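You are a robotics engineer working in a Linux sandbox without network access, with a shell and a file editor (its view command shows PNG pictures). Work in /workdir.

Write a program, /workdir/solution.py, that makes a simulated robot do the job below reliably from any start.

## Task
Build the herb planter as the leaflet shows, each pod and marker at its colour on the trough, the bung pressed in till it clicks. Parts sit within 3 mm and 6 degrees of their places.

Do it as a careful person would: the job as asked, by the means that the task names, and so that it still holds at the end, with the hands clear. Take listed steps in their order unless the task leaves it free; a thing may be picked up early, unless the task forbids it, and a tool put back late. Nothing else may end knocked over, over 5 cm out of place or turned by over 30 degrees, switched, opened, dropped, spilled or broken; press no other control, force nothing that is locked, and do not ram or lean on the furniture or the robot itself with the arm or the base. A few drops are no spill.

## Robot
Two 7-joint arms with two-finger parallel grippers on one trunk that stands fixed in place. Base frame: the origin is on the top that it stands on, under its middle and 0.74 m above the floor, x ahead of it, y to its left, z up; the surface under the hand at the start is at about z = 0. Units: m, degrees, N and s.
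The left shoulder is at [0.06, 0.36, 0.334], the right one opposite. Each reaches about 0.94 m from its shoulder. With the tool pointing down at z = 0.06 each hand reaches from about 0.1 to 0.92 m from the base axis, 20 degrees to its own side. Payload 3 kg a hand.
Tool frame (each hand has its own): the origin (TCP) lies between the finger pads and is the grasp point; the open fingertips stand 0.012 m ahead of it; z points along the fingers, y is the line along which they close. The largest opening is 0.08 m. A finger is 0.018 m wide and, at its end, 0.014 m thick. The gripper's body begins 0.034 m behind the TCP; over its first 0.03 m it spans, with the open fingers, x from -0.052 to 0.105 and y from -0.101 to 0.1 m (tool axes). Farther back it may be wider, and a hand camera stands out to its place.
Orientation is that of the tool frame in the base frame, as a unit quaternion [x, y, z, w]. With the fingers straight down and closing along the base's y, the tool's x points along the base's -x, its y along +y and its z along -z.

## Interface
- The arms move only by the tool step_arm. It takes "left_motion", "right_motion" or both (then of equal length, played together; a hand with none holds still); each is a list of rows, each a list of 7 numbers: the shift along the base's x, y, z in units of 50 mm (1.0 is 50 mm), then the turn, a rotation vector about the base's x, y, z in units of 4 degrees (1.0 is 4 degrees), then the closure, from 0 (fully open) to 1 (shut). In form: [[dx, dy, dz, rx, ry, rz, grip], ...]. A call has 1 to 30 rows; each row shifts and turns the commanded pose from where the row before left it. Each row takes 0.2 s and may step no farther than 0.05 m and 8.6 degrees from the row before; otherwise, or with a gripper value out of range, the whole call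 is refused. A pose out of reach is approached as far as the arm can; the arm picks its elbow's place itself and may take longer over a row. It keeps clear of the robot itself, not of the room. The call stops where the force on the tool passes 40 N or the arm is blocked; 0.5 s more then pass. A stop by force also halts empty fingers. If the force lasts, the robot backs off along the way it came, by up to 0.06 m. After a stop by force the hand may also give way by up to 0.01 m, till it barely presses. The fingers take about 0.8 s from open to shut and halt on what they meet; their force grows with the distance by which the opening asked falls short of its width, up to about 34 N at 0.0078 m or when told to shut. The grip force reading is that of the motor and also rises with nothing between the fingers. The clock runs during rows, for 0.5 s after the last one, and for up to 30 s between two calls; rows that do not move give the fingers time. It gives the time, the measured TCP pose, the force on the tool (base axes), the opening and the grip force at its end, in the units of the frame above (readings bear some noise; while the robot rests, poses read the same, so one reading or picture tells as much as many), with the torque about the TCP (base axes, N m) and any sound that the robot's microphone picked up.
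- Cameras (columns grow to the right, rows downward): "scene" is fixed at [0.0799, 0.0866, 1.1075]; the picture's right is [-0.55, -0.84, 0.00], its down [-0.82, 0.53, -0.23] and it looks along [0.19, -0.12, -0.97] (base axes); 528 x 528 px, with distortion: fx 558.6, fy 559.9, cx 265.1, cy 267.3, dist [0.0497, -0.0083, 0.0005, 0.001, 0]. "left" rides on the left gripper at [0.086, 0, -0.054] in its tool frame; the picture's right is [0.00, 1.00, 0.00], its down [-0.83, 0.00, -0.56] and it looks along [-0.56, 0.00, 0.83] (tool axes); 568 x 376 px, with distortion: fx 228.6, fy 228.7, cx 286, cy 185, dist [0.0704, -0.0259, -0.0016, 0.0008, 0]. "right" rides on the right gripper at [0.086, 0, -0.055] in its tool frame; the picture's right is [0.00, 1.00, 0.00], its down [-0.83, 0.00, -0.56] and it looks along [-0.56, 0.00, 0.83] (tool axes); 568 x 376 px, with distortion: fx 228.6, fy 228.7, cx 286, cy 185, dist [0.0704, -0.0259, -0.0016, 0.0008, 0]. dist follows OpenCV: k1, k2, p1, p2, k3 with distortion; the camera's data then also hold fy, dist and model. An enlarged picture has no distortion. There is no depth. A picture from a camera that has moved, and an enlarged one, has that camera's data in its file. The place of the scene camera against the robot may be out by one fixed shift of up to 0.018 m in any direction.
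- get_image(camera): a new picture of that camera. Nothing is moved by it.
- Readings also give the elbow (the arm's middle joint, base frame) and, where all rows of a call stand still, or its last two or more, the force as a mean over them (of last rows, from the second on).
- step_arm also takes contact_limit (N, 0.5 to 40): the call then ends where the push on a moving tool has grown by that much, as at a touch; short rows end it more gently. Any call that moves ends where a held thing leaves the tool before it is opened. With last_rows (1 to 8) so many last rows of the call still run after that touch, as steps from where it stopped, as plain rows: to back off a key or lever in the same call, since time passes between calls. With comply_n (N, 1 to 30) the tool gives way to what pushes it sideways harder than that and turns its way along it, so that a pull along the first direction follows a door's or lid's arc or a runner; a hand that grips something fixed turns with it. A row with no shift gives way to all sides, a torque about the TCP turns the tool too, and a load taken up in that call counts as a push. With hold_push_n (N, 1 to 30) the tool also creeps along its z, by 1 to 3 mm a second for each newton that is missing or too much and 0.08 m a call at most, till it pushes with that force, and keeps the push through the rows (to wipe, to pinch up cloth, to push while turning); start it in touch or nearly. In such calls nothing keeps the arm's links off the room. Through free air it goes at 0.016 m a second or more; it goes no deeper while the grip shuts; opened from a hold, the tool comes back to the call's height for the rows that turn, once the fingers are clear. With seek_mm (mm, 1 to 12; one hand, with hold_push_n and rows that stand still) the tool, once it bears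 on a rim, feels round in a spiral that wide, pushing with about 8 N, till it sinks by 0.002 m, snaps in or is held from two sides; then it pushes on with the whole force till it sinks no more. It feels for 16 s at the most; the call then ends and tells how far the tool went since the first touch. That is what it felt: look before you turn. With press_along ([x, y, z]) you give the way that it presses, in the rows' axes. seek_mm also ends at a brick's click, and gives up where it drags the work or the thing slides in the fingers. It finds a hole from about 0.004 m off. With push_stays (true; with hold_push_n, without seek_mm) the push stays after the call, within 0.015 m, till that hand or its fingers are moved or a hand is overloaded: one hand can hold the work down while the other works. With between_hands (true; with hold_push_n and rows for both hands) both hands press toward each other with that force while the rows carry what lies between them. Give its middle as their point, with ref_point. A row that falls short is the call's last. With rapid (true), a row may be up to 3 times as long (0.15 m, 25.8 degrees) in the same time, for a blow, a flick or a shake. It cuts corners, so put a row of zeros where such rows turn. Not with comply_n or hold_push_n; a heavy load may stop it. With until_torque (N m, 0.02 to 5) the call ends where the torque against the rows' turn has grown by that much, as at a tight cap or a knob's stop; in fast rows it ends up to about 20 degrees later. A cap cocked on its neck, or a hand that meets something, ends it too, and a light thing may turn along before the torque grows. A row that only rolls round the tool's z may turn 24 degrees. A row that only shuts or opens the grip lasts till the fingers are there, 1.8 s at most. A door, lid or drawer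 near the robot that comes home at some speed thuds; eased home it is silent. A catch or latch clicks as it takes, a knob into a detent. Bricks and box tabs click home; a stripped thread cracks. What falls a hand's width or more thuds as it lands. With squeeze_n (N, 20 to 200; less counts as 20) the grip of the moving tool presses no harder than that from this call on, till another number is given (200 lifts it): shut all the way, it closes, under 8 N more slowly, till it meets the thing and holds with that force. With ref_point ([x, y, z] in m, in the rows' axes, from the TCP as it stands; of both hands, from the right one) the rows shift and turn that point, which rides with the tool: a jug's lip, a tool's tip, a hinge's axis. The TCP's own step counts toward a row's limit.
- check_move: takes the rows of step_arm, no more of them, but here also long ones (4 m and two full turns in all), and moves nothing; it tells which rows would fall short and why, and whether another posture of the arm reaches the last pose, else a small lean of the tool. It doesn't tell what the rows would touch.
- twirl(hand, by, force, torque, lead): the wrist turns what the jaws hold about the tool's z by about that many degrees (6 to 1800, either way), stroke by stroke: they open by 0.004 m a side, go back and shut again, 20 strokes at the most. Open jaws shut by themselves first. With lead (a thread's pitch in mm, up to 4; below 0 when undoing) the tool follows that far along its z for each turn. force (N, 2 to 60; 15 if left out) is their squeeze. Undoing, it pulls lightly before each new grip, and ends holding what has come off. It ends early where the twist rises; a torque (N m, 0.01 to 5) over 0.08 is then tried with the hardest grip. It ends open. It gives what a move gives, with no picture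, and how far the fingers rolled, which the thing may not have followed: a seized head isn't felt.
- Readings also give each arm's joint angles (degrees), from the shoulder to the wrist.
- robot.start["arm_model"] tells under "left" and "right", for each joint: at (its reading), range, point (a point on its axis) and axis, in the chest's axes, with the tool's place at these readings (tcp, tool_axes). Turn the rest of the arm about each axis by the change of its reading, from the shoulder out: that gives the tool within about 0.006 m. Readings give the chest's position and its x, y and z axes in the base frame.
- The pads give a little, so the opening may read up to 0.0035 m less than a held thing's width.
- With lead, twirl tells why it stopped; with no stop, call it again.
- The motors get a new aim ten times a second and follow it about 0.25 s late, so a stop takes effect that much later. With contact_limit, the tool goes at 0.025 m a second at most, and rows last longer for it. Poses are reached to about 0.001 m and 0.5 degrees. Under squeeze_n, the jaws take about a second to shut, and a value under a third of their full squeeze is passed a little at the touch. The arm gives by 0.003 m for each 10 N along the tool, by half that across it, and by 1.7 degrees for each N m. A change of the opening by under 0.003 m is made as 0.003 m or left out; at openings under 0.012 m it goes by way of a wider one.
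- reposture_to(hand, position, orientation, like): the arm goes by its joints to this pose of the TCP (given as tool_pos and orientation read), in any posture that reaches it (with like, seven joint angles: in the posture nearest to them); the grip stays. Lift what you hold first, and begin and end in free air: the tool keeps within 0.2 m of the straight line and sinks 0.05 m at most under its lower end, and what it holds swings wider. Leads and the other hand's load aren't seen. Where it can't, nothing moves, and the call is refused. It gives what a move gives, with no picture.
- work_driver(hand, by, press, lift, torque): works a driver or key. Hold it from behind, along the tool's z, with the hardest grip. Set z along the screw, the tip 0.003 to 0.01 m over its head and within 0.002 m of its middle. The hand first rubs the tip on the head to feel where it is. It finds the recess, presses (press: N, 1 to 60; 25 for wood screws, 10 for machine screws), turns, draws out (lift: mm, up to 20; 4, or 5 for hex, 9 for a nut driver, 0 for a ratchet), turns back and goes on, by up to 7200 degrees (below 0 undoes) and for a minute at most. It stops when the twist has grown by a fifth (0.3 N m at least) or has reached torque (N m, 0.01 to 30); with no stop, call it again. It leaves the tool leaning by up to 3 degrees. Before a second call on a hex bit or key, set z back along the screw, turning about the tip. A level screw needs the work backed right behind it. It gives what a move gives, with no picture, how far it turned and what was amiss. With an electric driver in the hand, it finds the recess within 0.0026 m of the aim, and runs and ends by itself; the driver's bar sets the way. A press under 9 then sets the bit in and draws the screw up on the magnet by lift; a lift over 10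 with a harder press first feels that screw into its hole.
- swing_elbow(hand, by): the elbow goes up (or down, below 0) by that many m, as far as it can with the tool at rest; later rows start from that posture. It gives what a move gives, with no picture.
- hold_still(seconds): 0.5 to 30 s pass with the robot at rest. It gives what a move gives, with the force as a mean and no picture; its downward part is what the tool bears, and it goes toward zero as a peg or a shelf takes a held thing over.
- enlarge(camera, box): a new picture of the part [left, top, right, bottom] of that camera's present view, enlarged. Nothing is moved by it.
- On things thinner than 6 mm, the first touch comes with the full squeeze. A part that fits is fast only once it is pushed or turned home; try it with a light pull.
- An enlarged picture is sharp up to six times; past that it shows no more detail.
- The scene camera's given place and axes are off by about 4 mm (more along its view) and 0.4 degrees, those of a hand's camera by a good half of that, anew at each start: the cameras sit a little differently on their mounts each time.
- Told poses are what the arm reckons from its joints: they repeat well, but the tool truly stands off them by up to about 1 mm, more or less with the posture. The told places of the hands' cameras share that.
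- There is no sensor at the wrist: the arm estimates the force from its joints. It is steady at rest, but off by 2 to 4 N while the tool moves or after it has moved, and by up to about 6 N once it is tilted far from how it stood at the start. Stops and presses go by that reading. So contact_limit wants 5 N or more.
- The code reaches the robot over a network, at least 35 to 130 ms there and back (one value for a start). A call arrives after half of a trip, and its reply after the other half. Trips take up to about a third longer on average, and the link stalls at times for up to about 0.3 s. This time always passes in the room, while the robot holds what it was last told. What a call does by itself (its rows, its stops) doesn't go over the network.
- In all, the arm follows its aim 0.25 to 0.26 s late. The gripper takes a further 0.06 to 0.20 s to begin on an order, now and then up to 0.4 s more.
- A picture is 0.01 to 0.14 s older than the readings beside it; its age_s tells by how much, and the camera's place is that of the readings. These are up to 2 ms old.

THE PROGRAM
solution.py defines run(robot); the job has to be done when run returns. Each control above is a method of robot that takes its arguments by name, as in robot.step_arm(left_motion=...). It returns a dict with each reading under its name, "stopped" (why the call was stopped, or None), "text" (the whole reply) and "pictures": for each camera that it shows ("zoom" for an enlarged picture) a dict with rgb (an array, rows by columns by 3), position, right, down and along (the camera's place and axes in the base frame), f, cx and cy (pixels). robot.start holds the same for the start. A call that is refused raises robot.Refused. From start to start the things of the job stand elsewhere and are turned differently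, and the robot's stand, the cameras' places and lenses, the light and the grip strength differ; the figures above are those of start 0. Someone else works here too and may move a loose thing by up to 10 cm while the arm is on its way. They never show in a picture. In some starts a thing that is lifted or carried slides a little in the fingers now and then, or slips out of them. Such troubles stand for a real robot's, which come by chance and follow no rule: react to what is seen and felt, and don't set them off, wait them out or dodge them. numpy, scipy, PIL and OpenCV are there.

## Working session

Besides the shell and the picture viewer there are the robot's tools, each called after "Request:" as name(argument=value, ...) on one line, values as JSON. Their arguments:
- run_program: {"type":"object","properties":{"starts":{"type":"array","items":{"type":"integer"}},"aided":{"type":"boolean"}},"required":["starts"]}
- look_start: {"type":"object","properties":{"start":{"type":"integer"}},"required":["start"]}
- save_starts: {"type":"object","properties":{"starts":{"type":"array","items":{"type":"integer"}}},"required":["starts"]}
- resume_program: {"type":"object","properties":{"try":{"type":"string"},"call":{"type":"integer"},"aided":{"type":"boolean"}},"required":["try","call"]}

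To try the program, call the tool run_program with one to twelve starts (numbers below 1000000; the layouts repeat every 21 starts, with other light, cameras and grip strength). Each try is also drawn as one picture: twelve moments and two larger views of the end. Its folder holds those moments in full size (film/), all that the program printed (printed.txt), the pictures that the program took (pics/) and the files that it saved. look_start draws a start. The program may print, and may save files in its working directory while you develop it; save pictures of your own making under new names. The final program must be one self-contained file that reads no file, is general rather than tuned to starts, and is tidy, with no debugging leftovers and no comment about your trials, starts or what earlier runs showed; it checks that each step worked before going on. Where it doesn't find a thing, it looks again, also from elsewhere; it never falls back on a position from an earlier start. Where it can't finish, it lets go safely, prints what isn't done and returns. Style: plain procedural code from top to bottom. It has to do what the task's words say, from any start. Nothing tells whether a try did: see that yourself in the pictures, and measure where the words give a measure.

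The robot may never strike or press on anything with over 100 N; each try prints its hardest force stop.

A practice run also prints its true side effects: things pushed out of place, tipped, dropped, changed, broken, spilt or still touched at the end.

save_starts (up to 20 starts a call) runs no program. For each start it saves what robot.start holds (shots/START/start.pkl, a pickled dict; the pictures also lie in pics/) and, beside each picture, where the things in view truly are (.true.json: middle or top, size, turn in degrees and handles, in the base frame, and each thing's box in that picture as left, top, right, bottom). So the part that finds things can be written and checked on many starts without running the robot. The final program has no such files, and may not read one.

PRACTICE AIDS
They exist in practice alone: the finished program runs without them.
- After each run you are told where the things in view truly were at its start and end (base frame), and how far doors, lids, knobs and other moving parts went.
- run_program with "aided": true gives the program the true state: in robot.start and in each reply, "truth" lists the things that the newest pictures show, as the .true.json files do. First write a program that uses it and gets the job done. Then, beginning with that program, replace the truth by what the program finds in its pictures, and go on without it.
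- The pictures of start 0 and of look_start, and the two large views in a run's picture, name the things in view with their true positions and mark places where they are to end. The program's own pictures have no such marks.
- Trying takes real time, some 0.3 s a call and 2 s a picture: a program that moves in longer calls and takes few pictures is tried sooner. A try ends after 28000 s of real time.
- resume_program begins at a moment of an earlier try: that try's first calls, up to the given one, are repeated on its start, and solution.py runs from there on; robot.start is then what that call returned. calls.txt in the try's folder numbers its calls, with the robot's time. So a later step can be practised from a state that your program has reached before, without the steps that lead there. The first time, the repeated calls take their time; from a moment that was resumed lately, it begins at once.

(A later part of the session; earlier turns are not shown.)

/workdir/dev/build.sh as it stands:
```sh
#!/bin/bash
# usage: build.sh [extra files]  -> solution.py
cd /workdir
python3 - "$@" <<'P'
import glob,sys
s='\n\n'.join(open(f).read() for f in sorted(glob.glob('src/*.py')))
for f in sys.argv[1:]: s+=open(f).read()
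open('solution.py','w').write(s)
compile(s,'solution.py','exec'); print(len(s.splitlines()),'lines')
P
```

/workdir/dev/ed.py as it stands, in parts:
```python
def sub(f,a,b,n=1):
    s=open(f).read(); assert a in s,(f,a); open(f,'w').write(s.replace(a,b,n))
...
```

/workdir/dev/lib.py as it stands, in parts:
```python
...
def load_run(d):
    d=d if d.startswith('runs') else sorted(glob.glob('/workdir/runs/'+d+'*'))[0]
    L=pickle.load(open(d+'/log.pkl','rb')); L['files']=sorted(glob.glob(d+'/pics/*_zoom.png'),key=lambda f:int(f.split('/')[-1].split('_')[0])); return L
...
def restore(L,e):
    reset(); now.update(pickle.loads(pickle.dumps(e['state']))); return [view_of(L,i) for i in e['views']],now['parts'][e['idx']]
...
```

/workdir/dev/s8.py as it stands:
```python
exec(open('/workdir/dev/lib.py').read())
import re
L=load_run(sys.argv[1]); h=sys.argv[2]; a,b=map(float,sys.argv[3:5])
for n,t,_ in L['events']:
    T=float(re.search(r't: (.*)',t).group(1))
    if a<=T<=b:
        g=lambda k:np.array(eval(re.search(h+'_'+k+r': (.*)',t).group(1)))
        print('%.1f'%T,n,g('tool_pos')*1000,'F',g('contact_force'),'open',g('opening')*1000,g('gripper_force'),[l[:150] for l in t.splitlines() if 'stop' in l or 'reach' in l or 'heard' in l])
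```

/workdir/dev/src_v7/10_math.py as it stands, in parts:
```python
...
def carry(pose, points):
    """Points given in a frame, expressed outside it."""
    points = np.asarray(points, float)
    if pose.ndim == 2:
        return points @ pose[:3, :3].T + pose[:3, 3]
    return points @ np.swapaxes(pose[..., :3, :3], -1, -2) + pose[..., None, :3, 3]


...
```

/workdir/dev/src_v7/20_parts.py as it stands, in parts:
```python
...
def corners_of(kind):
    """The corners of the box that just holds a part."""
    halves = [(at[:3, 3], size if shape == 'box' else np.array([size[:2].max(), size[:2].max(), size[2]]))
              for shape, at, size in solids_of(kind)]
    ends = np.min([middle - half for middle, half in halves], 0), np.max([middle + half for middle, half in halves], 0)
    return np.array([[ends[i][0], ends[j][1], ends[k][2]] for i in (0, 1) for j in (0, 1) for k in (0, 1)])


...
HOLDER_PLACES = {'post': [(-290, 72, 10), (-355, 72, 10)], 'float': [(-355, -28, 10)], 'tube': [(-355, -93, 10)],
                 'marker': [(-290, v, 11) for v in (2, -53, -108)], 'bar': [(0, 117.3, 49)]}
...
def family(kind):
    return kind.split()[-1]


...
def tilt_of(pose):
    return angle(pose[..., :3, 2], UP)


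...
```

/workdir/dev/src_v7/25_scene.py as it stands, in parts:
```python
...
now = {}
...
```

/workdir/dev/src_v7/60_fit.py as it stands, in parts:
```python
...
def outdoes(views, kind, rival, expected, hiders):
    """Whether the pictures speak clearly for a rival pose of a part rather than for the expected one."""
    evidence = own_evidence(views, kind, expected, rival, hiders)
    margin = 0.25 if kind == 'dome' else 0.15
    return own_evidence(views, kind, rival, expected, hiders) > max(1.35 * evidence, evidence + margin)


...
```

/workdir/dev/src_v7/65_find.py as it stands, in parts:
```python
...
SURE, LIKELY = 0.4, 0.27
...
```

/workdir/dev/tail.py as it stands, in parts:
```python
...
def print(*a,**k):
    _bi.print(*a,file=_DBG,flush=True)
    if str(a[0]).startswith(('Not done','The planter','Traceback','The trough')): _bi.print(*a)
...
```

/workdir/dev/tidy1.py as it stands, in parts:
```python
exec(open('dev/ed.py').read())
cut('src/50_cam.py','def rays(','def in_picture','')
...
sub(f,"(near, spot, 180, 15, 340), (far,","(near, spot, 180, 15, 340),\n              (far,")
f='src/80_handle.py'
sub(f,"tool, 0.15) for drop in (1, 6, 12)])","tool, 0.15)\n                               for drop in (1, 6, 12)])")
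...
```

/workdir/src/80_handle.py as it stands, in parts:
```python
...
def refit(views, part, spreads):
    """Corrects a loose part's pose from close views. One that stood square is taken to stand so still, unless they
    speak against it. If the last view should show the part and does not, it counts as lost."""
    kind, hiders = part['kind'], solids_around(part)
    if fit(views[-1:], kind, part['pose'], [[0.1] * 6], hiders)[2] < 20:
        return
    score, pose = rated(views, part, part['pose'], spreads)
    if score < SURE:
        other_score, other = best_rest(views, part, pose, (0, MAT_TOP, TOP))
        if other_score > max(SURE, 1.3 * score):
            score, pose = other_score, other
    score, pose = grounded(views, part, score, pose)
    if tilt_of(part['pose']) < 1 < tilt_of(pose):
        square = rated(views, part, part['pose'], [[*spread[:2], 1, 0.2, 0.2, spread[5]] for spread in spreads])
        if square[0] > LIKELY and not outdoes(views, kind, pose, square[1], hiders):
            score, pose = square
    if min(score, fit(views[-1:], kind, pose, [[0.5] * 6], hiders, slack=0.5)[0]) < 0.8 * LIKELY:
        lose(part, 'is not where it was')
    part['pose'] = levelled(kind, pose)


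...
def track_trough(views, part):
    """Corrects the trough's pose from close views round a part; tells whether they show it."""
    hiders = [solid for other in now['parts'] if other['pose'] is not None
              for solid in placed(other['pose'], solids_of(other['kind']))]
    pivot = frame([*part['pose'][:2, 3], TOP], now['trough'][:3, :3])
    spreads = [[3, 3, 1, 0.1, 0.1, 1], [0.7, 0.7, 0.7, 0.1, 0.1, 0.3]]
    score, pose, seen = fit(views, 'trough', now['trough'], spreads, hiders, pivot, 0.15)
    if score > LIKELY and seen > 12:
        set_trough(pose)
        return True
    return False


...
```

```bash
cd /workdir; export OMP_NUM_THREADS=1 OPENBLAS_NUM_THREADS=1; python3 - <<'E'
exec(open('dev/ed.py').read())
f='src/80_handle.py'
sub(f,'''    """Corrects a loose part's pose from close views. One that stood square is taken to stand so still, unless they
    speak against it. If the last view should show the part and does not, it counts as lost."""''',
'''    """Corrects a loose part's pose from close views. One that stood square is taken to stand so still, unless they
    speak against it; in its holder it cannot lean far. If the last view should show it and does not, it is lost."""''')
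sub(f,'''        if square[0] > LIKELY and not outdoes(views, kind, pose, square[1], hiders):
''','''        homes = np.reshape(HOLDER_PLACES.get(family(kind), []), (-1, 3))
        in_holder = (np.linalg.norm(carry(now['mat'], homes) - square[1][:3, 3], axis=1) < 5).any()
        leans = not (in_holder and tilt_of(pose) > 6) and outdoes(views, kind, pose, square[1], hiders)
        if square[0] > LIKELY and not leans:
''')
sub(f,'''    """Corrects the trough's pose from close views round a part; tells whether they show it."""''',
'''    """Corrects the trough's pose from close views round a part; tells whether they show it. The farther it seems to
    have moved, the better the match has to be."""''')
sub(f,'''    if score > LIKELY and seen > 12:
''','''    moved = np.linalg.norm(carry(pose, corners_of('trough')) - carry(now['trough'], corners_of('trough')), axis=1).max()
    if score > LIKELY + min(moved, 4.5) / 20 and seen > 12:
''')
E
cat > dev/q2.py <<'E'
exec(open('/workdir/dev/lib.py').read())
for r in ['033_start34','033_start35','035_start59','042_start114','042_start116']:
    L=load_run(r)
    for E in [e for e in L['fits'] if e['tag']=='refit' and len(e['views'])==1 and e['kind'].split()[-1] in HOLDER_PLACES]:
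        views,part=restore(L,E); p0=part['pose']
        try: refit(views,part,[[6, 6, 2, 5, 5, 8], [2, 2, 1.5, 4, 4, 3]])
        except Setback as s: print(r,E['kind'],s); continue
        if tilt_of(E['result'][1])>1 or tilt_of(part['pose'])>1: print(r,E['kind'],'prior tilt %.1f logged %.1f now %.1f'%(tilt_of(p0),tilt_of(E['result'][1]),tilt_of(part['pose'])),(part['pose']-p0)[:3,3])
E
python3 dev/q2.py; dev/build.sh; python3 dev/lint.py | tail -1
```

```text
033_start34 yellow marker prior tilt 0.1 logged 11.4 now 0.1 [-0.27  0.71  0.15]
033_start35 yellow marker prior tilt 0.1 logged 19.9 now 0.1 [-0.07  0.62 -0.68]
033_start35 yellow marker prior tilt 19.9 logged 13.0 now 13.0 [6.5  2.38 0.07]
035_start59 yellow marker prior tilt 0.1 logged 9.5 now 0.2 [-1.64  0.03 -0.83]
042_start114 yellow marker prior tilt 0.2 logged 19.4 now 0.2 [-1.45 -0.71  0.43]
042_start114 yellow marker prior tilt 19.4 logged 18.3 now 18.3 [ 5.19 -0.74 -0.09]
042_start116 yellow marker prior tilt 0.1 logged 10.5 now 0.2 [ 1.88  0.6  -0.83]
2343 lines
over120 0 over130 0 (120, 1997)
```

```bash
cd /workdir; export OMP_NUM_THREADS=1 OPENBLAS_NUM_THREADS=1; python3 dev/s8.py 042_start114 right 315 332 | cut -c1-200; grep "meet" runs/042_start114/debug.txt | head -2 | cut -c1-330; cat src/32_clear.py | sed -n 1,100p; python3 - <<'E'
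exec(open('/workdir/dev/lib.py').read())
L=load_run('042_start114')
for n,t,_ in L['events']:
    if 'meet' in t: print([l for l in t.splitlines() if 'joint angles' in l or 'meet' in l or 'tool_pos' in l]); print()
E
```

```text
315.8 42 [ 177.6 -447.9  122.6] F [ 0.5 -0.2  1.1] open 50.7 0.1 []
316.6 42 [ 177.6 -447.9  122.8] F [ 0.4 -0.2  0.9] open 50.7 0.0 []
321.6 43 [ 176.4 -428.9   49.7] F [0.2 0.1 1.5] open 50.7 0.0 []
324.8 44 [ 175.6 -422.8   26.4] F [ 1.4 -0.4  1.9] open 50.7 0.1 []
327.2 44 [ 175.6 -422.8   26.4] F [ 1.4 -0.3  2.1] open 45.900000000000006 17.0 []
329.1 44 [ 175.6 -422.8   26.3] F [ 1.5 -0.3  1.8] open 55.9 0.0 []
331.7 44 [ 176.  -422.8  126.8] F [-0.2 -0.5  1. ] open 55.9 0.1 []
[ 255  41]      stopped: None {'left hand out of reach, approached as far as the arm can': 'row 2 (row 2: the arm would meet the other arm; short by 0.0 m and 3.0 degrees)'}
[ 257  41]      stopped: None {'left hand out of reach, approached as far as the arm can': 'row 3 (row 3: the arm would meet the other arm; short by 0.006 m and 0.0 degrees)'}
# ---------------------------------------------------------------- keeping clear

# Balls (x, y, z, radius) that fill the links, in the frames of link_frames.
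LINK_BALLS = [
    [(0, 0, -170, 83), (0, 0, -130, 62), (0, -35, -65, 62), (0, -65, 0, 64), (0, 0, 0, 64), (0, 65, 0, 64)],
    [(0, 35, 65, 62), (0, 0, 125, 62), (0, 0, 185, 62), (20, 0, 240, 62), (55, 35, 285, 58), (82, 55, 316, 60)],
    [(0, -55, 0, 60), (-40, -35, 40, 58), (-82, 0, 100, 60), (-82, 0, 160, 60)],
    [(0, 45, -180, 48), (0, 80, -130, 35), (0, 88, -80, 38), (0, 82, 0, 52), (0, 30, 0, 54)],
    [(0, 0, 0, 52), (-44, 0, 0, 48), (-88, 0, -35, 48), (-88, 0, 10, 48), (-88, 0, 55, 46)],
    [(0, 0, -135, 46), (0, -65, -125, 26), (0, 60, -112, 14), (0, 88, -105, 16)],
]
BALL_LINK = np.concatenate([[link] * len(balls) for link, balls in enumerate(LINK_BALLS)])
BALL_RADII = np.concatenate(LINK_BALLS)[:, 3]
PALM_BALLS = np.array(
    [(x, y, -42, 8) for x in (-12, 0, 12) for y in np.linspace(-92, 92, 19)]
    + [(0, y, z, 21) for z in (-60, -82) for y in np.linspace(-81, 81, 11)]
    + [(x, y, -50, 6) for x in (-47, -36) for y in (-11, 0, 11)]
    + [(-41, y, z, 14) for y in (-5, 5) for z in (-62, -76)]
    + [(92, -8, -66, 20), (92, 8, -66, 20), (35, 0, -90, 9), (50, 0, -84, 9), (65, 0, -78, 9)], float)
FINGER_BALLS = np.array(
    [(x, y, 9, 3) for x in (-4, 0, 4) for y in (3, 7, 11.5)]
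    + [(x, y, z, 3) for x in (-6.5, 0, 6.5) for y in (3, 11.5) for z in (6, 0, -5)]
    + [(x, y, z, 4) for x in (-7, 0, 7) for y, z in ((15, -12), (21, -20), (22, -28))]
    + [(x, y, z, 4) for x in (-7, 7) for y, z in ((12, -13), (17, -24))], float)
HULL_BALLS = np.array([(0, y, z, 25) for z in (-57, -84) for y in np.linspace(-78, 78, 5)]
                      + [(92, 0, -66, 26), (-41, 0, -62, 18)]
                      + [(0, y, z, 11) for y in (-22, 22) for z in (2, -22)], float)


def finger_balls(opening):
    one = FINGER_BALLS + [0, opening / 2, 0, 0]
    return np.vstack([one, one * [1, -1, 1, 1]])


def ball_gap(solids, poses, balls, cap=40):
    """For each pose, the room between the balls that ride on it and the solids."""
    gaps = distance(solids, carry(poses, balls[:, :3]), cap + balls[:, 3].max()) - balls[:, 3]
    return np.minimum(gaps.min(-1), cap)


def arm_balls(hand, joints):
    frames = link_frames(hand, joints)
    centres = [carry(at, np.array(balls, float)[:, :3]) for at, balls in zip(frames, LINK_BALLS)]
    return np.concatenate(centres, -2), frames[-1]


def pair_gap(centres, radii, others, other_radii):
    apart = np.linalg.norm(centres[..., :, None, :] - others[..., None, :, :], axis=-1)
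    return (apart - radii[:, None] - other_radii).min((-1, -2))


def self_gap(hand, joints, other_joints, load=None):
    """For each posture, the room between the arm and the rest of the robot, less what the robot insists on."""
    centres, tools = arm_balls(hand, joints)
    others, other_tool = arm_balls(OTHER[hand], other_joints)
    others = np.vstack([others, carry(other_tool, HULL_BALLS[:, :3])])
    other_radii = np.concatenate([BALL_RADII, HULL_BALLS[:, 3] + 25])
    hull = HULL_BALLS if load is None else np.vstack([HULL_BALLS, load[::max(1, len(load) // 24)]])
    ends = np.concatenate([centres[:, BALL_LINK > 2], carry(tools, hull[:, :3])], 1)
    end_radii = np.concatenate([BALL_RADII[BALL_LINK > 2], hull[:, 3]])
    middle = (BALL_LINK == 1) | (BALL_LINK == 2)
    trunk = np.arange(len(BALL_LINK)) < 8
    return np.min([(distance(BODY, ends, 140) - end_radii).min(-1) - 4, pair_gap(ends, end_radii, others, other_radii),
                   pair_gap(centres[:, middle], BALL_RADII[middle], others, other_radii) - 15,
                   pair_gap(ends, end_radii, centres[:, trunk], BALL_RADII[trunk])], 0) - 12


def arm_gap(hand, joints, solids, other_joints, load=None):
    """For each posture, the room between the arm's links and some solids or the rest of the robot."""
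    moving = BALL_LINK > 0
    gap = (distance(solids, arm_balls(hand, joints)[0][:, moving], 110) - BALL_RADII[moving]).min(-1)
    return np.minimum(gap, self_gap(hand, joints, other_joints, load))


def posture_cost(hand, joints):
    """Low for a natural posture: elbow up, wrist not flipped, joints away from their ends."""
    elbow = link_frames(hand, joints)[2][..., 2, 3]
    room = np.minimum(joints - JOINT_LOW, JOINT_HIGH - joints)
    return ((np.maximum(0, 20 - room) ** 2).sum(-1) / 40 + np.maximum(0, 640 - elbow) / 30
            + np.abs(joints[..., [0, 2, 4]]).sum(-1) / 60 + np.maximum(0, 22 - joints[..., 3] + 30) / 3)


def joint_line(start, end):
    count = int(np.abs(end - start).sum() / 2.5) + 2
    return start + np.linspace(0, 1, count)[:, None] * (end - start)


def line_is_free(hand, start, end, scene, margin):
    """Whether the arm, with its hand and load, passes from one posture to another with this margin."""
    joints = joint_line(start, end)
    tools = tool_at(hand, joints)
    if ball_gap(scene['solids'], tools, scene['balls']).min() < margin:
        return False
    return arm_gap(hand, joints[::2], scene['solids'], scene['other'], scene['load']).min() >= margin


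def random_route(hand, start, end, scene, margin):
    """A route that is found by growing random trees of postures from both of its ends, or None."""
    chance = np.random.default_rng(0)
    trees = [[[start]], [[end]]]
['left_tool_pos: [0.2008, -0.4182, 0.0474]', 'left_joint angles: [54.3, 90.9, 72.4, 38.4, -61.7, 76.9, -86.1]', 'left hand out of reach, approached as far as the arm can: row 2 (row 2: the arm would meet the other arm; short by 0.0 m and 3.0 degrees)', 'right_tool_pos: [0.3114, -0.6978, 0.4033]', 'right_joint angles: [29.3, -23.9, -79.9, 110.1, 0.7, 104.9, -30.9]']

['left_tool_pos: [0.2015, -0.4182, 0.059]', 'left_joint angles: [53.0, 95.0, 85.7, 38.8, -75.1, 81.6, -84.4]', 'left hand out of reach, approached as far as the arm can: row 3 (row 3: the arm would meet the other arm; short by 0.006 m and 0.0 degrees)', 'right_tool_pos: [0.3113, -0.6978, 0.4033]', 'right_joint angles: [29.3, -23.9, -79.9, 110.1, 0.7, 104.9, -30.9]']

['left_tool_pos: [0.1967, -0.4194, 0.1226]', 'left_joint angles: [51.7, 83.7, 71.3, 42.5, -53.0, 79.8, -84.8]', 'left hand out of reach, approached as far as the arm can: row 1 (row 1: the arm would meet the other arm; short by 0.002 m and 4.0 degrees)', 'right_tool_pos: [0.3117, -0.6976, 0.4033]', 'right_joint angles: [29.8, -24.1, -80.2, 110.0, 0.5, 105.1, -30.8]']

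['left_tool_pos: [0.1788, -0.4191, 0.0536]', 'left_joint angles: [56.5, 82.6, 50.7, 42.3, -27.8, 69.5, -91.8]', 'left hand out of reach, approached as far as the arm can: row 2 (row 2: the arm would meet the other arm; short by 0.001 m and 3.0 degrees)', 'right_tool_pos: [0.3119, -0.6979, 0.4031]', 'right_joint angles: [29.8, -24.1, -80.2, 110.0, 0.6, 105.1, -30.8]']
```

```bash
cd /workdir; dev/build.sh; rm -rf dev/src_v8; cp -r src dev/src_v8; cp solution.py dev/final_v8.py; md5sum solution.py; grep -nE "open\(|pickle|debug|truth|start[0-9]|TODO" solution.py; grep -n "print(" solution.py
```

```text
2343 lines
bb626a836627fd1302a5b3ae1753c503  solution.py
2173:        print('Setback: %s.' % setback)
2323:    print('Not done: %s.' % ', '.join(step['kind'] for step in left) if left else 'The planter is built.')
2342:        print('The trough or its labels could not be made out.')
```

Request:
run_program(starts=[124,125,126,127,128,129,130,131,132,133,134,135])

```text
start 124: the program ran to its end; ended at 980 s after 527 calls; force stops 0; side effects: none; picture: runs/043_start124/film.png
truly, at the start (base frame, m): herb planter trough middle [0.357, -0.135, 0.041], turned -88.0 degrees; pot plate middle [0.217, -0.12, 0.018], turned -67.0 degrees; pot basket middle [0.224, -0.384, 0.038], turned -89.0 degrees; seedling dome middle [0.232, -0.501, 0.037], turned 160.0 degrees; basil pod middle [0.331, 0.089, 0.042], turned -88.0 degrees; basil marker middle [0.294, 0.153, 0.034], turned -88.0 degrees; pot basket middle [0.364, -0.37, 0.038], turned -88.0 degrees; seedling dome middle [0.353, -0.538, 0.034], turned -14.0 degrees; thyme pod middle [0.441, 0.081, 0.042], turned 154.0 degrees; thyme marker middle [0.349, 0.155, 0.034], turned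 -88.0 degrees; pot basket middle [0.436, -0.344, 0.038], turned 3.0 degrees; seedling dome middle [0.459, -0.462, 0.037], turned -88.0 degrees; chives pod middle [0.217, 0.027, 0.042], turned -2.0 degrees; chives marker middle [0.239, 0.151, 0.034], turned -88.0 degrees; gauge tube middle [0.252, 0.216, 0.052], turned -88.0 degrees; level float middle [0.317, 0.219, 0.06], turned -88.0 degrees
truly, at the end (base frame, m): herb planter trough middle [0.356, -0.135, 0.041], turned -88.0 degrees; pot plate middle [0.364, -0.135, 0.074], turned -88.0 degrees; pot basket middle [0.367, -0.201, 0.063], turned -13.0 degrees; seedling dome middle [0.366, -0.2, 0.108], turned 89.0 degrees; basil pod middle [0.362, -0.068, 0.071], turned -89.0 degrees; basil marker middle [0.315, -0.07, 0.079], turned -88.0 degrees; pot basket middle [0.364, -0.136, 0.063], turned -55.0 degrees; seedling dome middle [0.364, -0.136, 0.108], turned 1.0 degrees; thyme pod middle [0.364, -0.135, 0.071], turned 131.0 degrees; thyme marker middle [0.317, -0.137, 0.079], turned -88.0 degrees; pot basket middle [0.362, -0.069, 0.063], turned 56.0 degrees; seedling dome middle [0.363, -0.069, 0.108], turned -11.0 degrees; chives pod middle [0.367, -0.2, 0.071], turned -54.0 degrees; chives marker middle [0.319, -0.202, 0.079], turned -88.0 degrees; gauge tube middle [0.33, -0.257, 0.06], turned -88.0 degrees; level float middle [0.33, -0.257, 0.068], turned 71.0 degrees
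Setback: the tube stuck 14 mm short of its seat.
The planter is built.

start 125: the program ran to its end; ended at 1044 s after 548 calls; force stops 0; side effects: none; picture: runs/043_start125/film.png
truly, at the start (base frame, m): herb planter trough middle [0.36, -0.114, 0.041], turned -91.0 degrees; pot plate middle [0.203, -0.105, 0.017], turned -46.0 degrees; pot basket middle [0.228, -0.336, 0.038], turned 164.0 degrees; seedling dome middle [0.254, -0.516, 0.034], turned -22.0 degrees; basil pod middle [0.344, 0.111, 0.042], turned -91.0 degrees; basil marker middle [0.31, 0.176, 0.034], turned -91.0 degrees; pot basket middle [0.37, -0.333, 0.038], turned 37.0 degrees; seedling dome middle [0.36, -0.424, 0.037], turned 91.0 degrees; thyme pod middle [0.457, 0.092, 0.042], turned 156.0 degrees; thyme marker middle [0.365, 0.176, 0.034], turned -91.0 degrees; pot basket middle [0.474, -0.364, 0.038], turned -87.0 degrees; seedling dome middle [0.458, -0.481, 0.037], turned 25.0 degrees; chives pod middle [0.245, 0.051, 0.042], turned -158.0 degrees; chives marker middle [0.255, 0.177, 0.034], turned -91.0 degrees; gauge tube middle [0.27, 0.242, 0.052], turned -91.0 degrees; level float middle [0.335, 0.241, 0.06], turned -91.0 degrees
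truly, at the end (base frame, m): herb planter trough middle [0.36, -0.115, 0.041], turned -90.0 degrees; pot plate middle [0.369, -0.115, 0.074], turned -91.0 degrees; pot basket middle [0.368, -0.181, 0.063], turned -157.0 degrees; seedling dome middle [0.367, -0.18, 0.108], turned 120.0 degrees; basil pod middle [0.37, -0.048, 0.071], turned -106.0 degrees; basil marker middle [0.322, -0.048, 0.079], turned -90.0 degrees; pot basket middle [0.369, -0.115, 0.063], turned 49.0 degrees; seedling dome middle [0.369, -0.115, 0.108], turned 163.0 degrees; thyme pod middle [0.369, -0.114, 0.071], turned 137.0 degrees; thyme marker middle [0.321, -0.115, 0.079], turned -90.0 degrees; pot basket middle [0.369, -0.048, 0.063], turned -44.0 degrees; seedling dome middle [0.37, -0.048, 0.108], turned 43.0 degrees; chives pod middle [0.368, -0.18, 0.071], turned 164.0 degrees; chives marker middle [0.321, -0.18, 0.079], turned -91.0 degrees; gauge tube middle [0.329, -0.235, 0.06], turned 88.0 degrees; level float middle [0.329, -0.236, 0.068], turned -54.0 degrees
Setback: the dome has slipped out of the fingers.
Setback: the bar does not sit right.
The planter is built.

start 126: the program ran to its end; ended at 979 s after 513 calls; force stops 0; side effects: none; picture: runs/043_start126/film.png
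truly, at the start (base frame, m): herb planter trough middle [0.348, -0.083, 0.041], turned -87.0 degrees; pot plate middle [0.204, -0.101, 0.018], turned 79.0 degrees; pot basket middle [0.291, -0.34, 0.038], turned -77.0 degrees; seedling dome middle [0.258, -0.475, 0.037], turned 178.0 degrees; basil pod middle [0.319, 0.141, 0.042], turned -87.0 degrees; basil marker middle [0.28, 0.204, 0.034], turned -87.0 degrees; pot basket middle [0.221, -0.336, 0.038], turned 93.0 degrees; seedling dome middle [0.358, -0.452, 0.037], turned -9.0 degrees; thyme pod middle [0.46, 0.18, 0.042], turned -155.0 degrees; thyme marker middle [0.335, 0.207, 0.034], turned -87.0 degrees; pot basket middle [0.37, -0.299, 0.038], turned 141.0 degrees; seedling dome middle [0.489, -0.418, 0.037], turned -102.0 degrees; chives pod middle [0.254, 0.062, 0.042], turned -102.0 degrees; chives marker middle [0.225, 0.201, 0.034], turned -87.0 degrees; gauge tube middle [0.237, 0.267, 0.052], turned -87.0 degrees; level float middle [0.302, 0.27, 0.06], turned -87.0 degrees
truly, at the end (base frame, m): herb planter trough middle [0.346, -0.082, 0.041], turned -87.0 degrees; pot plate middle [0.354, -0.082, 0.074], turned 93.0 degrees; pot basket middle [0.354, -0.082, 0.063], turned -57.0 degrees; seedling dome middle [0.356, -0.148, 0.108], turned -126.0 degrees; basil pod middle [0.35, -0.016, 0.071], turned -114.0 degrees; basil marker middle [0.303, -0.019, 0.079], turned -87.0 degrees; pot basket middle [0.357, -0.148, 0.063], turned 130.0 degrees; seedling dome middle [0.354, -0.081, 0.108], turned 84.0 degrees; thyme pod middle [0.354, -0.082, 0.071], turned 139.0 degrees; thyme marker middle [0.307, -0.084, 0.079], turned -87.0 degrees; pot basket middle [0.351, -0.016, 0.063], turned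 168.0 degrees; seedling dome middle [0.35, -0.016, 0.108], turned -32.0 degrees; chives pod middle [0.356, -0.147, 0.071], turned -105.0 degrees; chives marker middle [0.311, -0.151, 0.079], turned -87.0 degrees; gauge tube middle [0.323, -0.205, 0.06], turned -23.0 degrees; level float middle [0.323, -0.204, 0.068], turned -97.0 degrees
Setback: the bung has slipped out of the fingers.
The planter is built.

start 127: the program ran to its end; ended at 897 s after 482 calls; force stops 0; side effects: none; picture: runs/043_start127/film.png
truly, at the start (base frame, m): herb planter trough middle [0.364, -0.108, 0.041], turned -88.0 degrees; pot plate middle [0.25, -0.111, 0.018], turned -88.0 degrees; pot basket middle [0.278, -0.346, 0.038], turned -88.0 degrees; seedling dome middle [0.242, -0.441, 0.037], turned 42.0 degrees; basil pod middle [0.368, 0.099, 0.042], turned -30.0 degrees; basil marker middle [0.301, 0.18, 0.034], turned -88.0 degrees; pot basket middle [0.459, -0.417, 0.038], turned -15.0 degrees; seedling dome middle [0.378, -0.509, 0.034], turned 9.0 degrees; thyme pod middle [0.473, 0.15, 0.042], turned -86.0 degrees; thyme marker middle [0.356, 0.182, 0.034], turned -88.0 degrees; pot basket middle [0.45, -0.322, 0.038], turned -15.0 degrees; seedling dome middle [0.471, -0.506, 0.034], turned 17.0 degrees; chives pod middle [0.228, 0.051, 0.042], turned 66.0 degrees; chives marker middle [0.246, 0.179, 0.034], turned -88.0 degrees; gauge tube middle [0.259, 0.244, 0.052], turned -88.0 degrees; level float middle [0.324, 0.246, 0.06], turned -88.0 degrees
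truly, at the end (base frame, m): herb planter trough middle [0.363, -0.108, 0.041], turned -88.0 degrees; pot plate middle [0.371, -0.108, 0.074], turned -88.0 degrees; pot basket middle [0.373, -0.173, 0.063], turned -42.0 degrees; seedling dome middle [0.374, -0.173, 0.108], turned -32.0 degrees; basil pod middle [0.369, -0.041, 0.071], turned -55.0 degrees; basil marker middle [0.322, -0.043, 0.079], turned -88.0 degrees; pot basket middle [0.369, -0.041, 0.063], turned 31.0 degrees; seedling dome middle [0.372, -0.107, 0.108], turned 57.0 degrees; thyme pod middle [0.371, -0.107, 0.071], turned -127.0 degrees; thyme marker middle [0.325, -0.109, 0.079], turned -88.0 degrees; pot basket middle [0.372, -0.108, 0.063], turned 14.0 degrees; seedling dome middle [0.37, -0.041, 0.108], turned 136.0 degrees; chives pod middle [0.373, -0.172, 0.071], turned 31.0 degrees; chives marker middle [0.326, -0.175, 0.079], turned -88.0 degrees; gauge tube middle [0.337, -0.23, 0.06], turned 96.0 degrees; level float middle [0.336, -0.23, 0.068], turned -54.0 degrees
The planter is built.

start 128: the program ran to its end; ended at 935 s after 499 calls; force stops 0; side effects: none; picture: runs/043_start128/film.png
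truly, at the start (base frame, m): herb planter trough middle [0.362, -0.133, 0.041], turned -91.0 degrees; pot plate middle [0.258, -0.111, 0.018], turned -96.0 degrees; pot basket middle [0.264, -0.366, 0.038], turned -91.0 degrees; seedling dome middle [0.265, -0.494, 0.037], turned 121.0 degrees; basil pod middle [0.35, 0.092, 0.042], turned -91.0 degrees; basil marker middle [0.316, 0.158, 0.034], turned -91.0 degrees; pot basket middle [0.356, -0.368, 0.038], turned -91.0 degrees; seedling dome middle [0.354, -0.463, 0.037], turned -91.0 degrees; thyme pod middle [0.456, 0.076, 0.042], turned -26.0 degrees; thyme marker middle [0.371, 0.157, 0.034], turned -91.0 degrees; pot basket middle [0.485, -0.365, 0.038], turned 149.0 degrees; seedling dome middle [0.447, -0.54, 0.033], turned 36.0 degrees; chives pod middle [0.222, 0.087, 0.042], turned 69.0 degrees; chives marker middle [0.261, 0.16, 0.034], turned -91.0 degrees; gauge tube middle [0.278, 0.224, 0.052], turned -91.0 degrees; level float middle [0.343, 0.223, 0.06], turned -91.0 degrees
truly, at the end (base frame, m): herb planter trough middle [0.362, -0.133, 0.041], turned -91.0 degrees; pot plate middle [0.37, -0.133, 0.074], turned -92.0 degrees; pot basket middle [0.368, -0.199, 0.063], turned -106.0 degrees; seedling dome middle [0.369, -0.199, 0.108], turned -26.0 degrees; basil pod middle [0.372, -0.067, 0.071], turned -92.0 degrees; basil marker middle [0.325, -0.066, 0.079], turned -92.0 degrees; pot basket middle [0.37, -0.133, 0.063], turned -36.0 degrees; seedling dome middle [0.37, -0.132, 0.108], turned -45.0 degrees; thyme pod middle [0.371, -0.132, 0.071], turned -24.0 degrees; thyme marker middle [0.323, -0.132, 0.079], turned -91.0 degrees; pot basket middle [0.372, -0.067, 0.063], turned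 -163.0 degrees; seedling dome middle [0.371, -0.067, 0.108], turned 157.0 degrees; chives pod middle [0.368, -0.199, 0.071], turned 28.0 degrees; chives marker middle [0.321, -0.198, 0.079], turned -91.0 degrees; gauge tube middle [0.328, -0.253, 0.06], turned 89.0 degrees; level float middle [0.328, -0.253, 0.068], turned -61.0 degrees
Setback: the basket has slipped out of the fingers.
The planter is built.

start 129: the program ran to its end; ended at 1045 s after 538 calls; force stops 0; side effects: none; picture: runs/043_start129/film.png
truly, at the start (base frame, m): herb planter trough middle [0.362, 0.001, 0.041], turned -89.0 degrees; pot plate middle [0.248, -0.002, 0.018], turned -89.0 degrees; pot basket middle [0.248, -0.241, 0.038], turned 85.0 degrees; seedling dome middle [0.24, -0.349, 0.037], turned -83.0 degrees; basil pod middle [0.338, 0.225, 0.042], turned -89.0 degrees; basil marker middle [0.302, 0.289, 0.034], turned -89.0 degrees; pot basket middle [0.351, -0.211, 0.038], turned -97.0 degrees; seedling dome middle [0.368, -0.329, 0.037], turned -89.0 degrees; thyme pod middle [0.482, 0.238, 0.042], turned -60.0 degrees; thyme marker middle [0.357, 0.291, 0.034], turned -89.0 degrees; pot basket middle [0.438, -0.255, 0.038], turned 8.0 degrees; seedling dome middle [0.521, -0.367, 0.034], turned -23.0 degrees; chives pod middle [0.213, 0.228, 0.042], turned -39.0 degrees; chives marker middle [0.247, 0.288, 0.034], turned -89.0 degrees; gauge tube middle [0.26, 0.353, 0.052], turned -89.0 degrees; level float middle [0.325, 0.355, 0.06], turned -89.0 degrees
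truly, at the end (base frame, m): herb planter trough middle [0.362, 0.0, 0.041], turned -88.0 degrees; pot plate middle [0.37, 0.0, 0.074], turned -88.0 degrees; pot basket middle [0.372, -0.066, 0.063], turned 104.0 degrees; seedling dome middle [0.372, -0.066, 0.108], turned -80.0 degrees; basil pod middle [0.368, 0.066, 0.071], turned -74.0 degrees; basil marker middle [0.321, 0.065, 0.079], turned -88.0 degrees; pot basket middle [0.37, 0.0, 0.063], turned -51.0 degrees; seedling dome middle [0.369, 0.001, 0.108], turned -98.0 degrees; thyme pod middle [0.369, 0.001, 0.071], turned -99.0 degrees; thyme marker middle [0.323, -0.001, 0.079], turned -88.0 degrees; pot basket middle [0.368, 0.067, 0.063], turned 85.0 degrees; seedling dome middle [0.369, 0.067, 0.108], turned 65.0 degrees; chives pod middle [0.371, -0.065, 0.071], turned -101.0 degrees; chives marker middle [0.325, -0.067, 0.079], turned -88.0 degrees; gauge tube middle [0.335, -0.122, 0.06], turned -25.0 degrees; level float middle [0.335, -0.122, 0.068], turned 119.0 degrees
Setback: the bung is not where it was.
The planter is built.

start 130: the program ran to its end; ended at 1692 s after 789 calls; force stops 0; side effects: none; picture: runs/043_start130/film.png
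truly, at the start (base frame, m): herb planter trough middle [0.308, -0.08, 0.041], turned -90.0 degrees; pot plate middle [0.194, -0.08, 0.018], turned -90.0 degrees; pot basket middle [0.22, -0.325, 0.038], turned -173.0 degrees; seedling dome middle [0.161, -0.44, 0.037], turned 2.0 degrees; basil pod middle [0.29, 0.145, 0.042], turned -90.0 degrees; basil marker middle [0.255, 0.21, 0.034], turned -90.0 degrees; pot basket middle [0.307, -0.315, 0.038], turned -90.0 degrees; seedling dome middle [0.269, -0.481, 0.034], turned -12.0 degrees; thyme pod middle [0.441, 0.188, 0.042], turned 0.0 degrees; thyme marker middle [0.31, 0.21, 0.034], turned -90.0 degrees; pot basket middle [0.383, -0.302, 0.038], turned -65.0 degrees; seedling dome middle [0.446, -0.415, 0.037], turned 79.0 degrees; chives pod middle [0.197, 0.086, 0.042], turned 35.0 degrees; chives marker middle [0.2, 0.21, 0.034], turned -90.0 degrees; gauge tube middle [0.215, 0.275, 0.052], turned -90.0 degrees; level float middle [0.28, 0.275, 0.06], turned -90.0 degrees
truly, at the end (base frame, m): herb planter trough middle [0.312, -0.228, 0.041], turned -93.0 degrees; pot plate middle [0.32, -0.228, 0.074], turned -93.0 degrees; pot basket middle [0.317, -0.295, 0.063], turned -134.0 degrees; seedling dome middle [0.317, -0.295, 0.108], turned 55.0 degrees; basil pod middle [0.323, -0.162, 0.071], turned -92.0 degrees; basil marker middle [0.276, -0.16, 0.079], turned -93.0 degrees; pot basket middle [0.32, -0.228, 0.063], turned -36.0 degrees; seedling dome middle [0.319, -0.228, 0.108], turned 106.0 degrees; thyme pod middle [0.32, -0.229, 0.071], turned -63.0 degrees; thyme marker middle [0.273, -0.226, 0.079], turned -93.0 degrees; pot basket middle [0.323, -0.162, 0.063], turned -14.0 degrees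; seedling dome middle [0.323, -0.162, 0.108], turned 127.0 degrees; chives pod middle [0.317, -0.294, 0.071], turned -10.0 degrees; chives marker middle [0.27, -0.292, 0.079], turned -93.0 degrees; gauge tube middle [0.277, -0.347, 0.06], turned -176.0 degrees; level float middle [0.277, -0.347, 0.068], turned -43.0 degrees
Setback: the right hand was held up on its way down.
Setback: the left hand was held up on its way down.
Setback: the bung is not where it was.
Setback: the left arm found no free way.
Setback: the bung has slipped out of the fingers.
Setback: the left arm found no free way.
Setback: the left arm found no free way.
Setback: the left arm found no free way.
Setback: the left hand was held up on its way down.
Setback: the left hand was held up on its way down.
Setback: the bung cannot be put there as it is held.
Setback: the bung cannot be put there as it is held.
Setback: the bung has been set down as it was held.
Setback: the trough was not where it had been.
Setback: the bung has not clicked home.
The planter is built.

start 131: the program ran to its end; ended at 915 s after 485 calls; force stops 0; side effects: none; picture: runs/043_start131/film.png
truly, at the start (base frame, m): herb planter trough middle [0.353, -0.109, 0.041], turned -87.0 degrees; pot plate middle [0.216, -0.12, 0.018], turned -110.0 degrees; pot basket middle [0.313, -0.334, 0.038], turned -165.0 degrees; basil pod middle [0.323, 0.115, 0.042], turned -87.0 degrees; basil marker middle [0.285, 0.178, 0.034], turned -87.0 degrees; pot basket middle [0.272, -0.423, 0.038], turned -75.0 degrees; seedling dome middle [0.377, -0.486, 0.037], turned 52.0 degrees; thyme pod middle [0.398, 0.119, 0.042], turned -87.0 degrees; thyme marker middle [0.34, 0.181, 0.034], turned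 -87.0 degrees; pot basket middle [0.468, -0.322, 0.038], turned 89.0 degrees; seedling dome middle [0.486, -0.422, 0.037], turned 34.0 degrees; chives pod middle [0.226, 0.081, 0.042], turned -70.0 degrees; chives marker middle [0.23, 0.176, 0.034], turned -87.0 degrees; gauge tube middle [0.242, 0.241, 0.052], turned -87.0 degrees; level float middle [0.307, 0.245, 0.06], turned -87.0 degrees; lamp post middle [0.41, 0.185, 0.095], turned -87.0 degrees
truly, at the end (base frame, m): herb planter trough middle [0.352, -0.109, 0.041], turned -87.0 degrees; pot plate middle [0.36, -0.109, 0.074], turned -87.0 degrees; pot basket middle [0.36, -0.109, 0.063], turned -129.0 degrees; seedling dome middle [0.364, -0.175, 0.108], turned 61.0 degrees; basil pod middle [0.357, -0.043, 0.071], turned -98.0 degrees; basil marker middle [0.31, -0.045, 0.079], turned -87.0 degrees; pot basket middle [0.364, -0.175, 0.063], turned -101.0 degrees; seedling dome middle [0.361, -0.109, 0.108], turned 94.0 degrees; thyme pod middle [0.361, -0.109, 0.071], turned -122.0 degrees; thyme marker middle [0.313, -0.111, 0.079], turned -87.0 degrees; pot basket middle [0.357, -0.042, 0.063], turned 130.0 degrees; seedling dome middle [0.357, -0.042, 0.108], turned 92.0 degrees; chives pod middle [0.364, -0.175, 0.071], turned -157.0 degrees; chives marker middle [0.317, -0.176, 0.079], turned -87.0 degrees; gauge tube middle [0.328, -0.231, 0.06], turned 123.0 degrees; level float middle [0.328, -0.231, 0.068], turned -70.0 degrees
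The planter is built.

start 132: the program ran to its end; ended at 1230 s after 605 calls; force stops 1, the hardest at 40 N; side effects: none; picture: runs/043_start132/film.png
truly, at the start (base frame, m): herb planter trough middle [0.289, -0.176, 0.041], turned -87.0 degrees; pot plate middle [0.157, -0.114, 0.018], turned -88.0 degrees; pot basket middle [0.186, -0.359, 0.038], turned 76.0 degrees; seedling dome middle [0.22, -0.564, 0.037], turned -2.0 degrees; basil pod middle [0.26, 0.048, 0.042], turned -87.0 degrees; basil marker middle [0.222, 0.111, 0.034], turned -87.0 degrees; pot basket middle [0.3, -0.41, 0.038], turned -87.0 degrees; seedling dome middle [0.305, -0.505, 0.037], turned -87.0 degrees; thyme pod middle [0.405, 0.064, 0.042], turned -14.0 degrees; thyme marker middle [0.277, 0.114, 0.034], turned -87.0 degrees; pot basket middle [0.439, -0.386, 0.038], turned -69.0 degrees; seedling dome middle [0.413, -0.538, 0.037], turned -24.0 degrees; chives pod middle [0.185, 0.044, 0.042], turned -87.0 degrees; chives marker middle [0.167, 0.109, 0.034], turned -87.0 degrees; gauge tube middle [0.179, 0.174, 0.052], turned -87.0 degrees; level float middle [0.244, 0.178, 0.06], turned -87.0 degrees
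truly, at the end (base frame, m): herb planter trough middle [0.289, -0.176, 0.041], turned -87.0 degrees; pot plate middle [0.296, -0.175, 0.074], turned -87.0 degrees; pot basket middle [0.3, -0.241, 0.063], turned 152.0 degrees; seedling dome middle [0.3, -0.241, 0.108], turned -126.0 degrees; basil pod middle [0.294, -0.109, 0.071], turned -76.0 degrees; basil marker middle [0.247, -0.112, 0.079], turned -87.0 degrees; pot basket middle [0.297, -0.176, 0.063], turned -90.0 degrees; seedling dome middle [0.297, -0.175, 0.108], turned 1.0 degrees; thyme pod middle [0.297, -0.175, 0.071], turned -41.0 degrees; thyme marker middle [0.25, -0.178, 0.079], turned -88.0 degrees; pot basket middle [0.294, -0.109, 0.063], turned -5.0 degrees; seedling dome middle [0.294, -0.108, 0.108], turned 16.0 degrees; chives pod middle [0.3, -0.241, 0.071], turned -162.0 degrees; chives marker middle [0.253, -0.244, 0.079], turned -87.0 degrees; gauge tube middle [0.265, -0.298, 0.06], turned 101.0 degrees; level float middle [0.265, -0.299, 0.068], turned 138.0 degrees
Setback: the basket is not where it was.
Setback: the green marker has slipped out of the fingers.
The planter is built.

start 133: the program ran to its end; ended at 904 s after 489 calls; force stops 0; side effects: none; picture: runs/043_start133/film.png
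truly, at the start (base frame, m): herb planter trough middle [0.362, -0.143, 0.041], turned -90.0 degrees; pot plate middle [0.221, -0.165, 0.018], turned 65.0 degrees; pot basket middle [0.289, -0.375, 0.038], turned -102.0 degrees; basil pod middle [0.344, 0.082, 0.042], turned -90.0 degrees; basil marker middle [0.309, 0.147, 0.034], turned -90.0 degrees; pot basket middle [0.362, -0.378, 0.038], turned -90.0 degrees; seedling dome middle [0.37, -0.493, 0.037], turned 17.0 degrees; thyme pod middle [0.464, 0.087, 0.042], turned -157.0 degrees; thyme marker middle [0.364, 0.147, 0.034], turned -90.0 degrees; pot basket middle [0.493, -0.392, 0.038], turned 94.0 degrees; seedling dome middle [0.53, -0.495, 0.033], turned 140.0 degrees; chives pod middle [0.248, 0.01, 0.042], turned -27.0 degrees; chives marker middle [0.254, 0.147, 0.034], turned -90.0 degrees; gauge tube middle [0.268, 0.212, 0.052], turned -90.0 degrees; level float middle [0.333, 0.212, 0.06], turned -90.0 degrees; lamp post middle [0.434, 0.147, 0.095], turned -90.0 degrees
truly, at the end (base frame, m): herb planter trough middle [0.362, -0.143, 0.041], turned -90.0 degrees; pot plate middle [0.37, -0.143, 0.074], turned 90.0 degrees; pot basket middle [0.37, -0.209, 0.063], turned -126.0 degrees; seedling dome middle [0.37, -0.208, 0.108], turned 7.0 degrees; basil pod middle [0.37, -0.076, 0.071], turned -77.0 degrees; basil marker middle [0.323, -0.077, 0.079], turned -90.0 degrees; pot basket middle [0.37, -0.143, 0.063], turned -47.0 degrees; seedling dome middle [0.371, -0.142, 0.108], turned 88.0 degrees; thyme pod middle [0.37, -0.142, 0.071], turned -176.0 degrees; thyme marker middle [0.323, -0.143, 0.079], turned -90.0 degrees; pot basket middle [0.37, -0.076, 0.063], turned 158.0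 degrees; seedling dome middle [0.371, -0.076, 0.108], turned -147.0 degrees; chives pod middle [0.37, -0.208, 0.071], turned -4.0 degrees; chives marker middle [0.323, -0.209, 0.079], turned -90.0 degrees; gauge tube middle [0.333, -0.263, 0.06], turned 107.0 degrees; level float middle [0.333, -0.263, 0.068], turned -82.0 degrees
The planter is built.

start 134: the program ran to its end; ended at 1014 s after 504 calls; force stops 0; side effects: none; picture: runs/043_start134/film.png
truly, at the start (base frame, m): herb planter trough middle [0.354, -0.04, 0.041], turned -87.0 degrees; pot plate middle [0.24, -0.046, 0.018], turned -87.0 degrees; pot basket middle [0.263, -0.273, 0.038], turned -34.0 degrees; seedling dome middle [0.227, -0.433, 0.033], turned 88.0 degrees; basil pod middle [0.288, 0.163, 0.042], turned -133.0 degrees; basil marker middle [0.285, 0.246, 0.034], turned -87.0 degrees; pot basket middle [0.376, -0.298, 0.038], turned 88.0 degrees; seedling dome middle [0.371, -0.408, 0.037], turned -134.0 degrees; thyme pod middle [0.473, 0.17, 0.042], turned 17.0 degrees; thyme marker middle [0.34, 0.249, 0.034], turned -87.0 degrees; pot basket middle [0.457, -0.27, 0.038], turned -87.0 degrees; seedling dome middle [0.494, -0.399, 0.037], turned -59.0 degrees; chives pod middle [0.226, 0.124, 0.042], turned 90.0 degrees; chives marker middle [0.23, 0.243, 0.034], turned -87.0 degrees; gauge tube middle [0.241, 0.309, 0.052], turned -87.0 degrees; level float middle [0.306, 0.313, 0.06], turned -87.0 degrees
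truly, at the end (base frame, m): herb planter trough middle [0.352, -0.041, 0.041], turned -87.0 degrees; pot plate middle [0.36, -0.041, 0.074], turned -87.0 degrees; pot basket middle [0.364, -0.107, 0.063], turned -37.0 degrees; seedling dome middle [0.364, -0.106, 0.108], turned 136.0 degrees; basil pod middle [0.357, 0.025, 0.071], turned -135.0 degrees; basil marker middle [0.309, 0.023, 0.079], turned -87.0 degrees; pot basket middle [0.36, -0.041, 0.063], turned 145.0 degrees; seedling dome middle [0.36, -0.041, 0.108], turned -38.0 degrees; thyme pod middle [0.36, -0.041, 0.071], turned 48.0 degrees; thyme marker middle [0.313, -0.043, 0.079], turned -87.0 degrees; pot basket middle [0.357, 0.025, 0.063], turned -63.0 degrees; seedling dome middle [0.357, 0.025, 0.108], turned -39.0 degrees; chives pod middle [0.365, -0.106, 0.071], turned 55.0 degrees; chives marker middle [0.317, -0.109, 0.079], turned -87.0 degrees; gauge tube middle [0.329, -0.164, 0.06], turned -19.0 degrees; level float middle [0.329, -0.164, 0.068], turned 100.0 degrees
The planter is built.

start 135: the program ran to its end; ended at 1065 s after 521 calls; force stops 0; side effects: none; picture: runs/043_start135/film.png
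truly, at the start (base frame, m): herb planter trough middle [0.362, -0.175, 0.041], turned -89.0 degrees; pot plate middle [0.248, -0.177, 0.018], turned -89.0 degrees; pot basket middle [0.181, -0.42, 0.022], turned -41.0 degrees; seedling dome middle [0.284, -0.525, 0.037], turned -95.0 degrees; basil pod middle [0.341, 0.05, 0.042], turned -89.0 degrees; basil marker middle [0.305, 0.114, 0.034], turned -89.0 degrees; pot basket middle [0.351, -0.409, 0.038], turned -129.0 degrees; seedling dome middle [0.366, -0.547, 0.037], turned -8.0 degrees; thyme pod middle [0.469, 0.028, 0.042], turned 80.0 degrees; thyme marker middle [0.36, 0.115, 0.034], turned -89.0 degrees; pot basket middle [0.456, -0.409, 0.038], turned -89.0 degrees; seedling dome middle [0.515, -0.523, 0.037], turned 16.0 degrees; chives pod middle [0.17, -0.035, 0.016], turned -92.0 degrees; chives marker middle [0.25, 0.114, 0.034], turned -89.0 degrees; gauge tube middle [0.265, 0.179, 0.052], turned -89.0 degrees; level float middle [0.33, 0.18, 0.06], turned -89.0 degrees
truly, at the end (base frame, m): herb planter trough middle [0.362, -0.175, 0.041], turned -89.0 degrees; pot plate middle [0.37, -0.174, 0.074], turned -89.0 degrees; pot basket middle [0.37, -0.241, 0.063], turned 106.0 degrees; seedling dome middle [0.37, -0.241, 0.108], turned -19.0 degrees; basil pod middle [0.368, -0.11, 0.071], turned -108.0 degrees; basil marker middle [0.322, -0.11, 0.079], turned -89.0 degrees; pot basket middle [0.369, -0.175, 0.063], turned -72.0 degrees; seedling dome middle [0.369, -0.175, 0.108], turned 73.0 degrees; thyme pod middle [0.369, -0.176, 0.071], turned 99.0 degrees; thyme marker middle [0.323, -0.175, 0.079], turned -89.0 degrees; pot basket middle [0.369, -0.109, 0.063], turned -46.0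 degrees; seedling dome middle [0.368, -0.108, 0.108], turned 57.0 degrees; chives pod middle [0.37, -0.241, 0.071], turned -168.0 degrees; chives marker middle [0.324, -0.241, 0.079], turned -89.0 degrees; gauge tube middle [0.333, -0.296, 0.06], turned 36.0 degrees; level float middle [0.333, -0.297, 0.068], turned -37.0 degrees
The planter is built.
```

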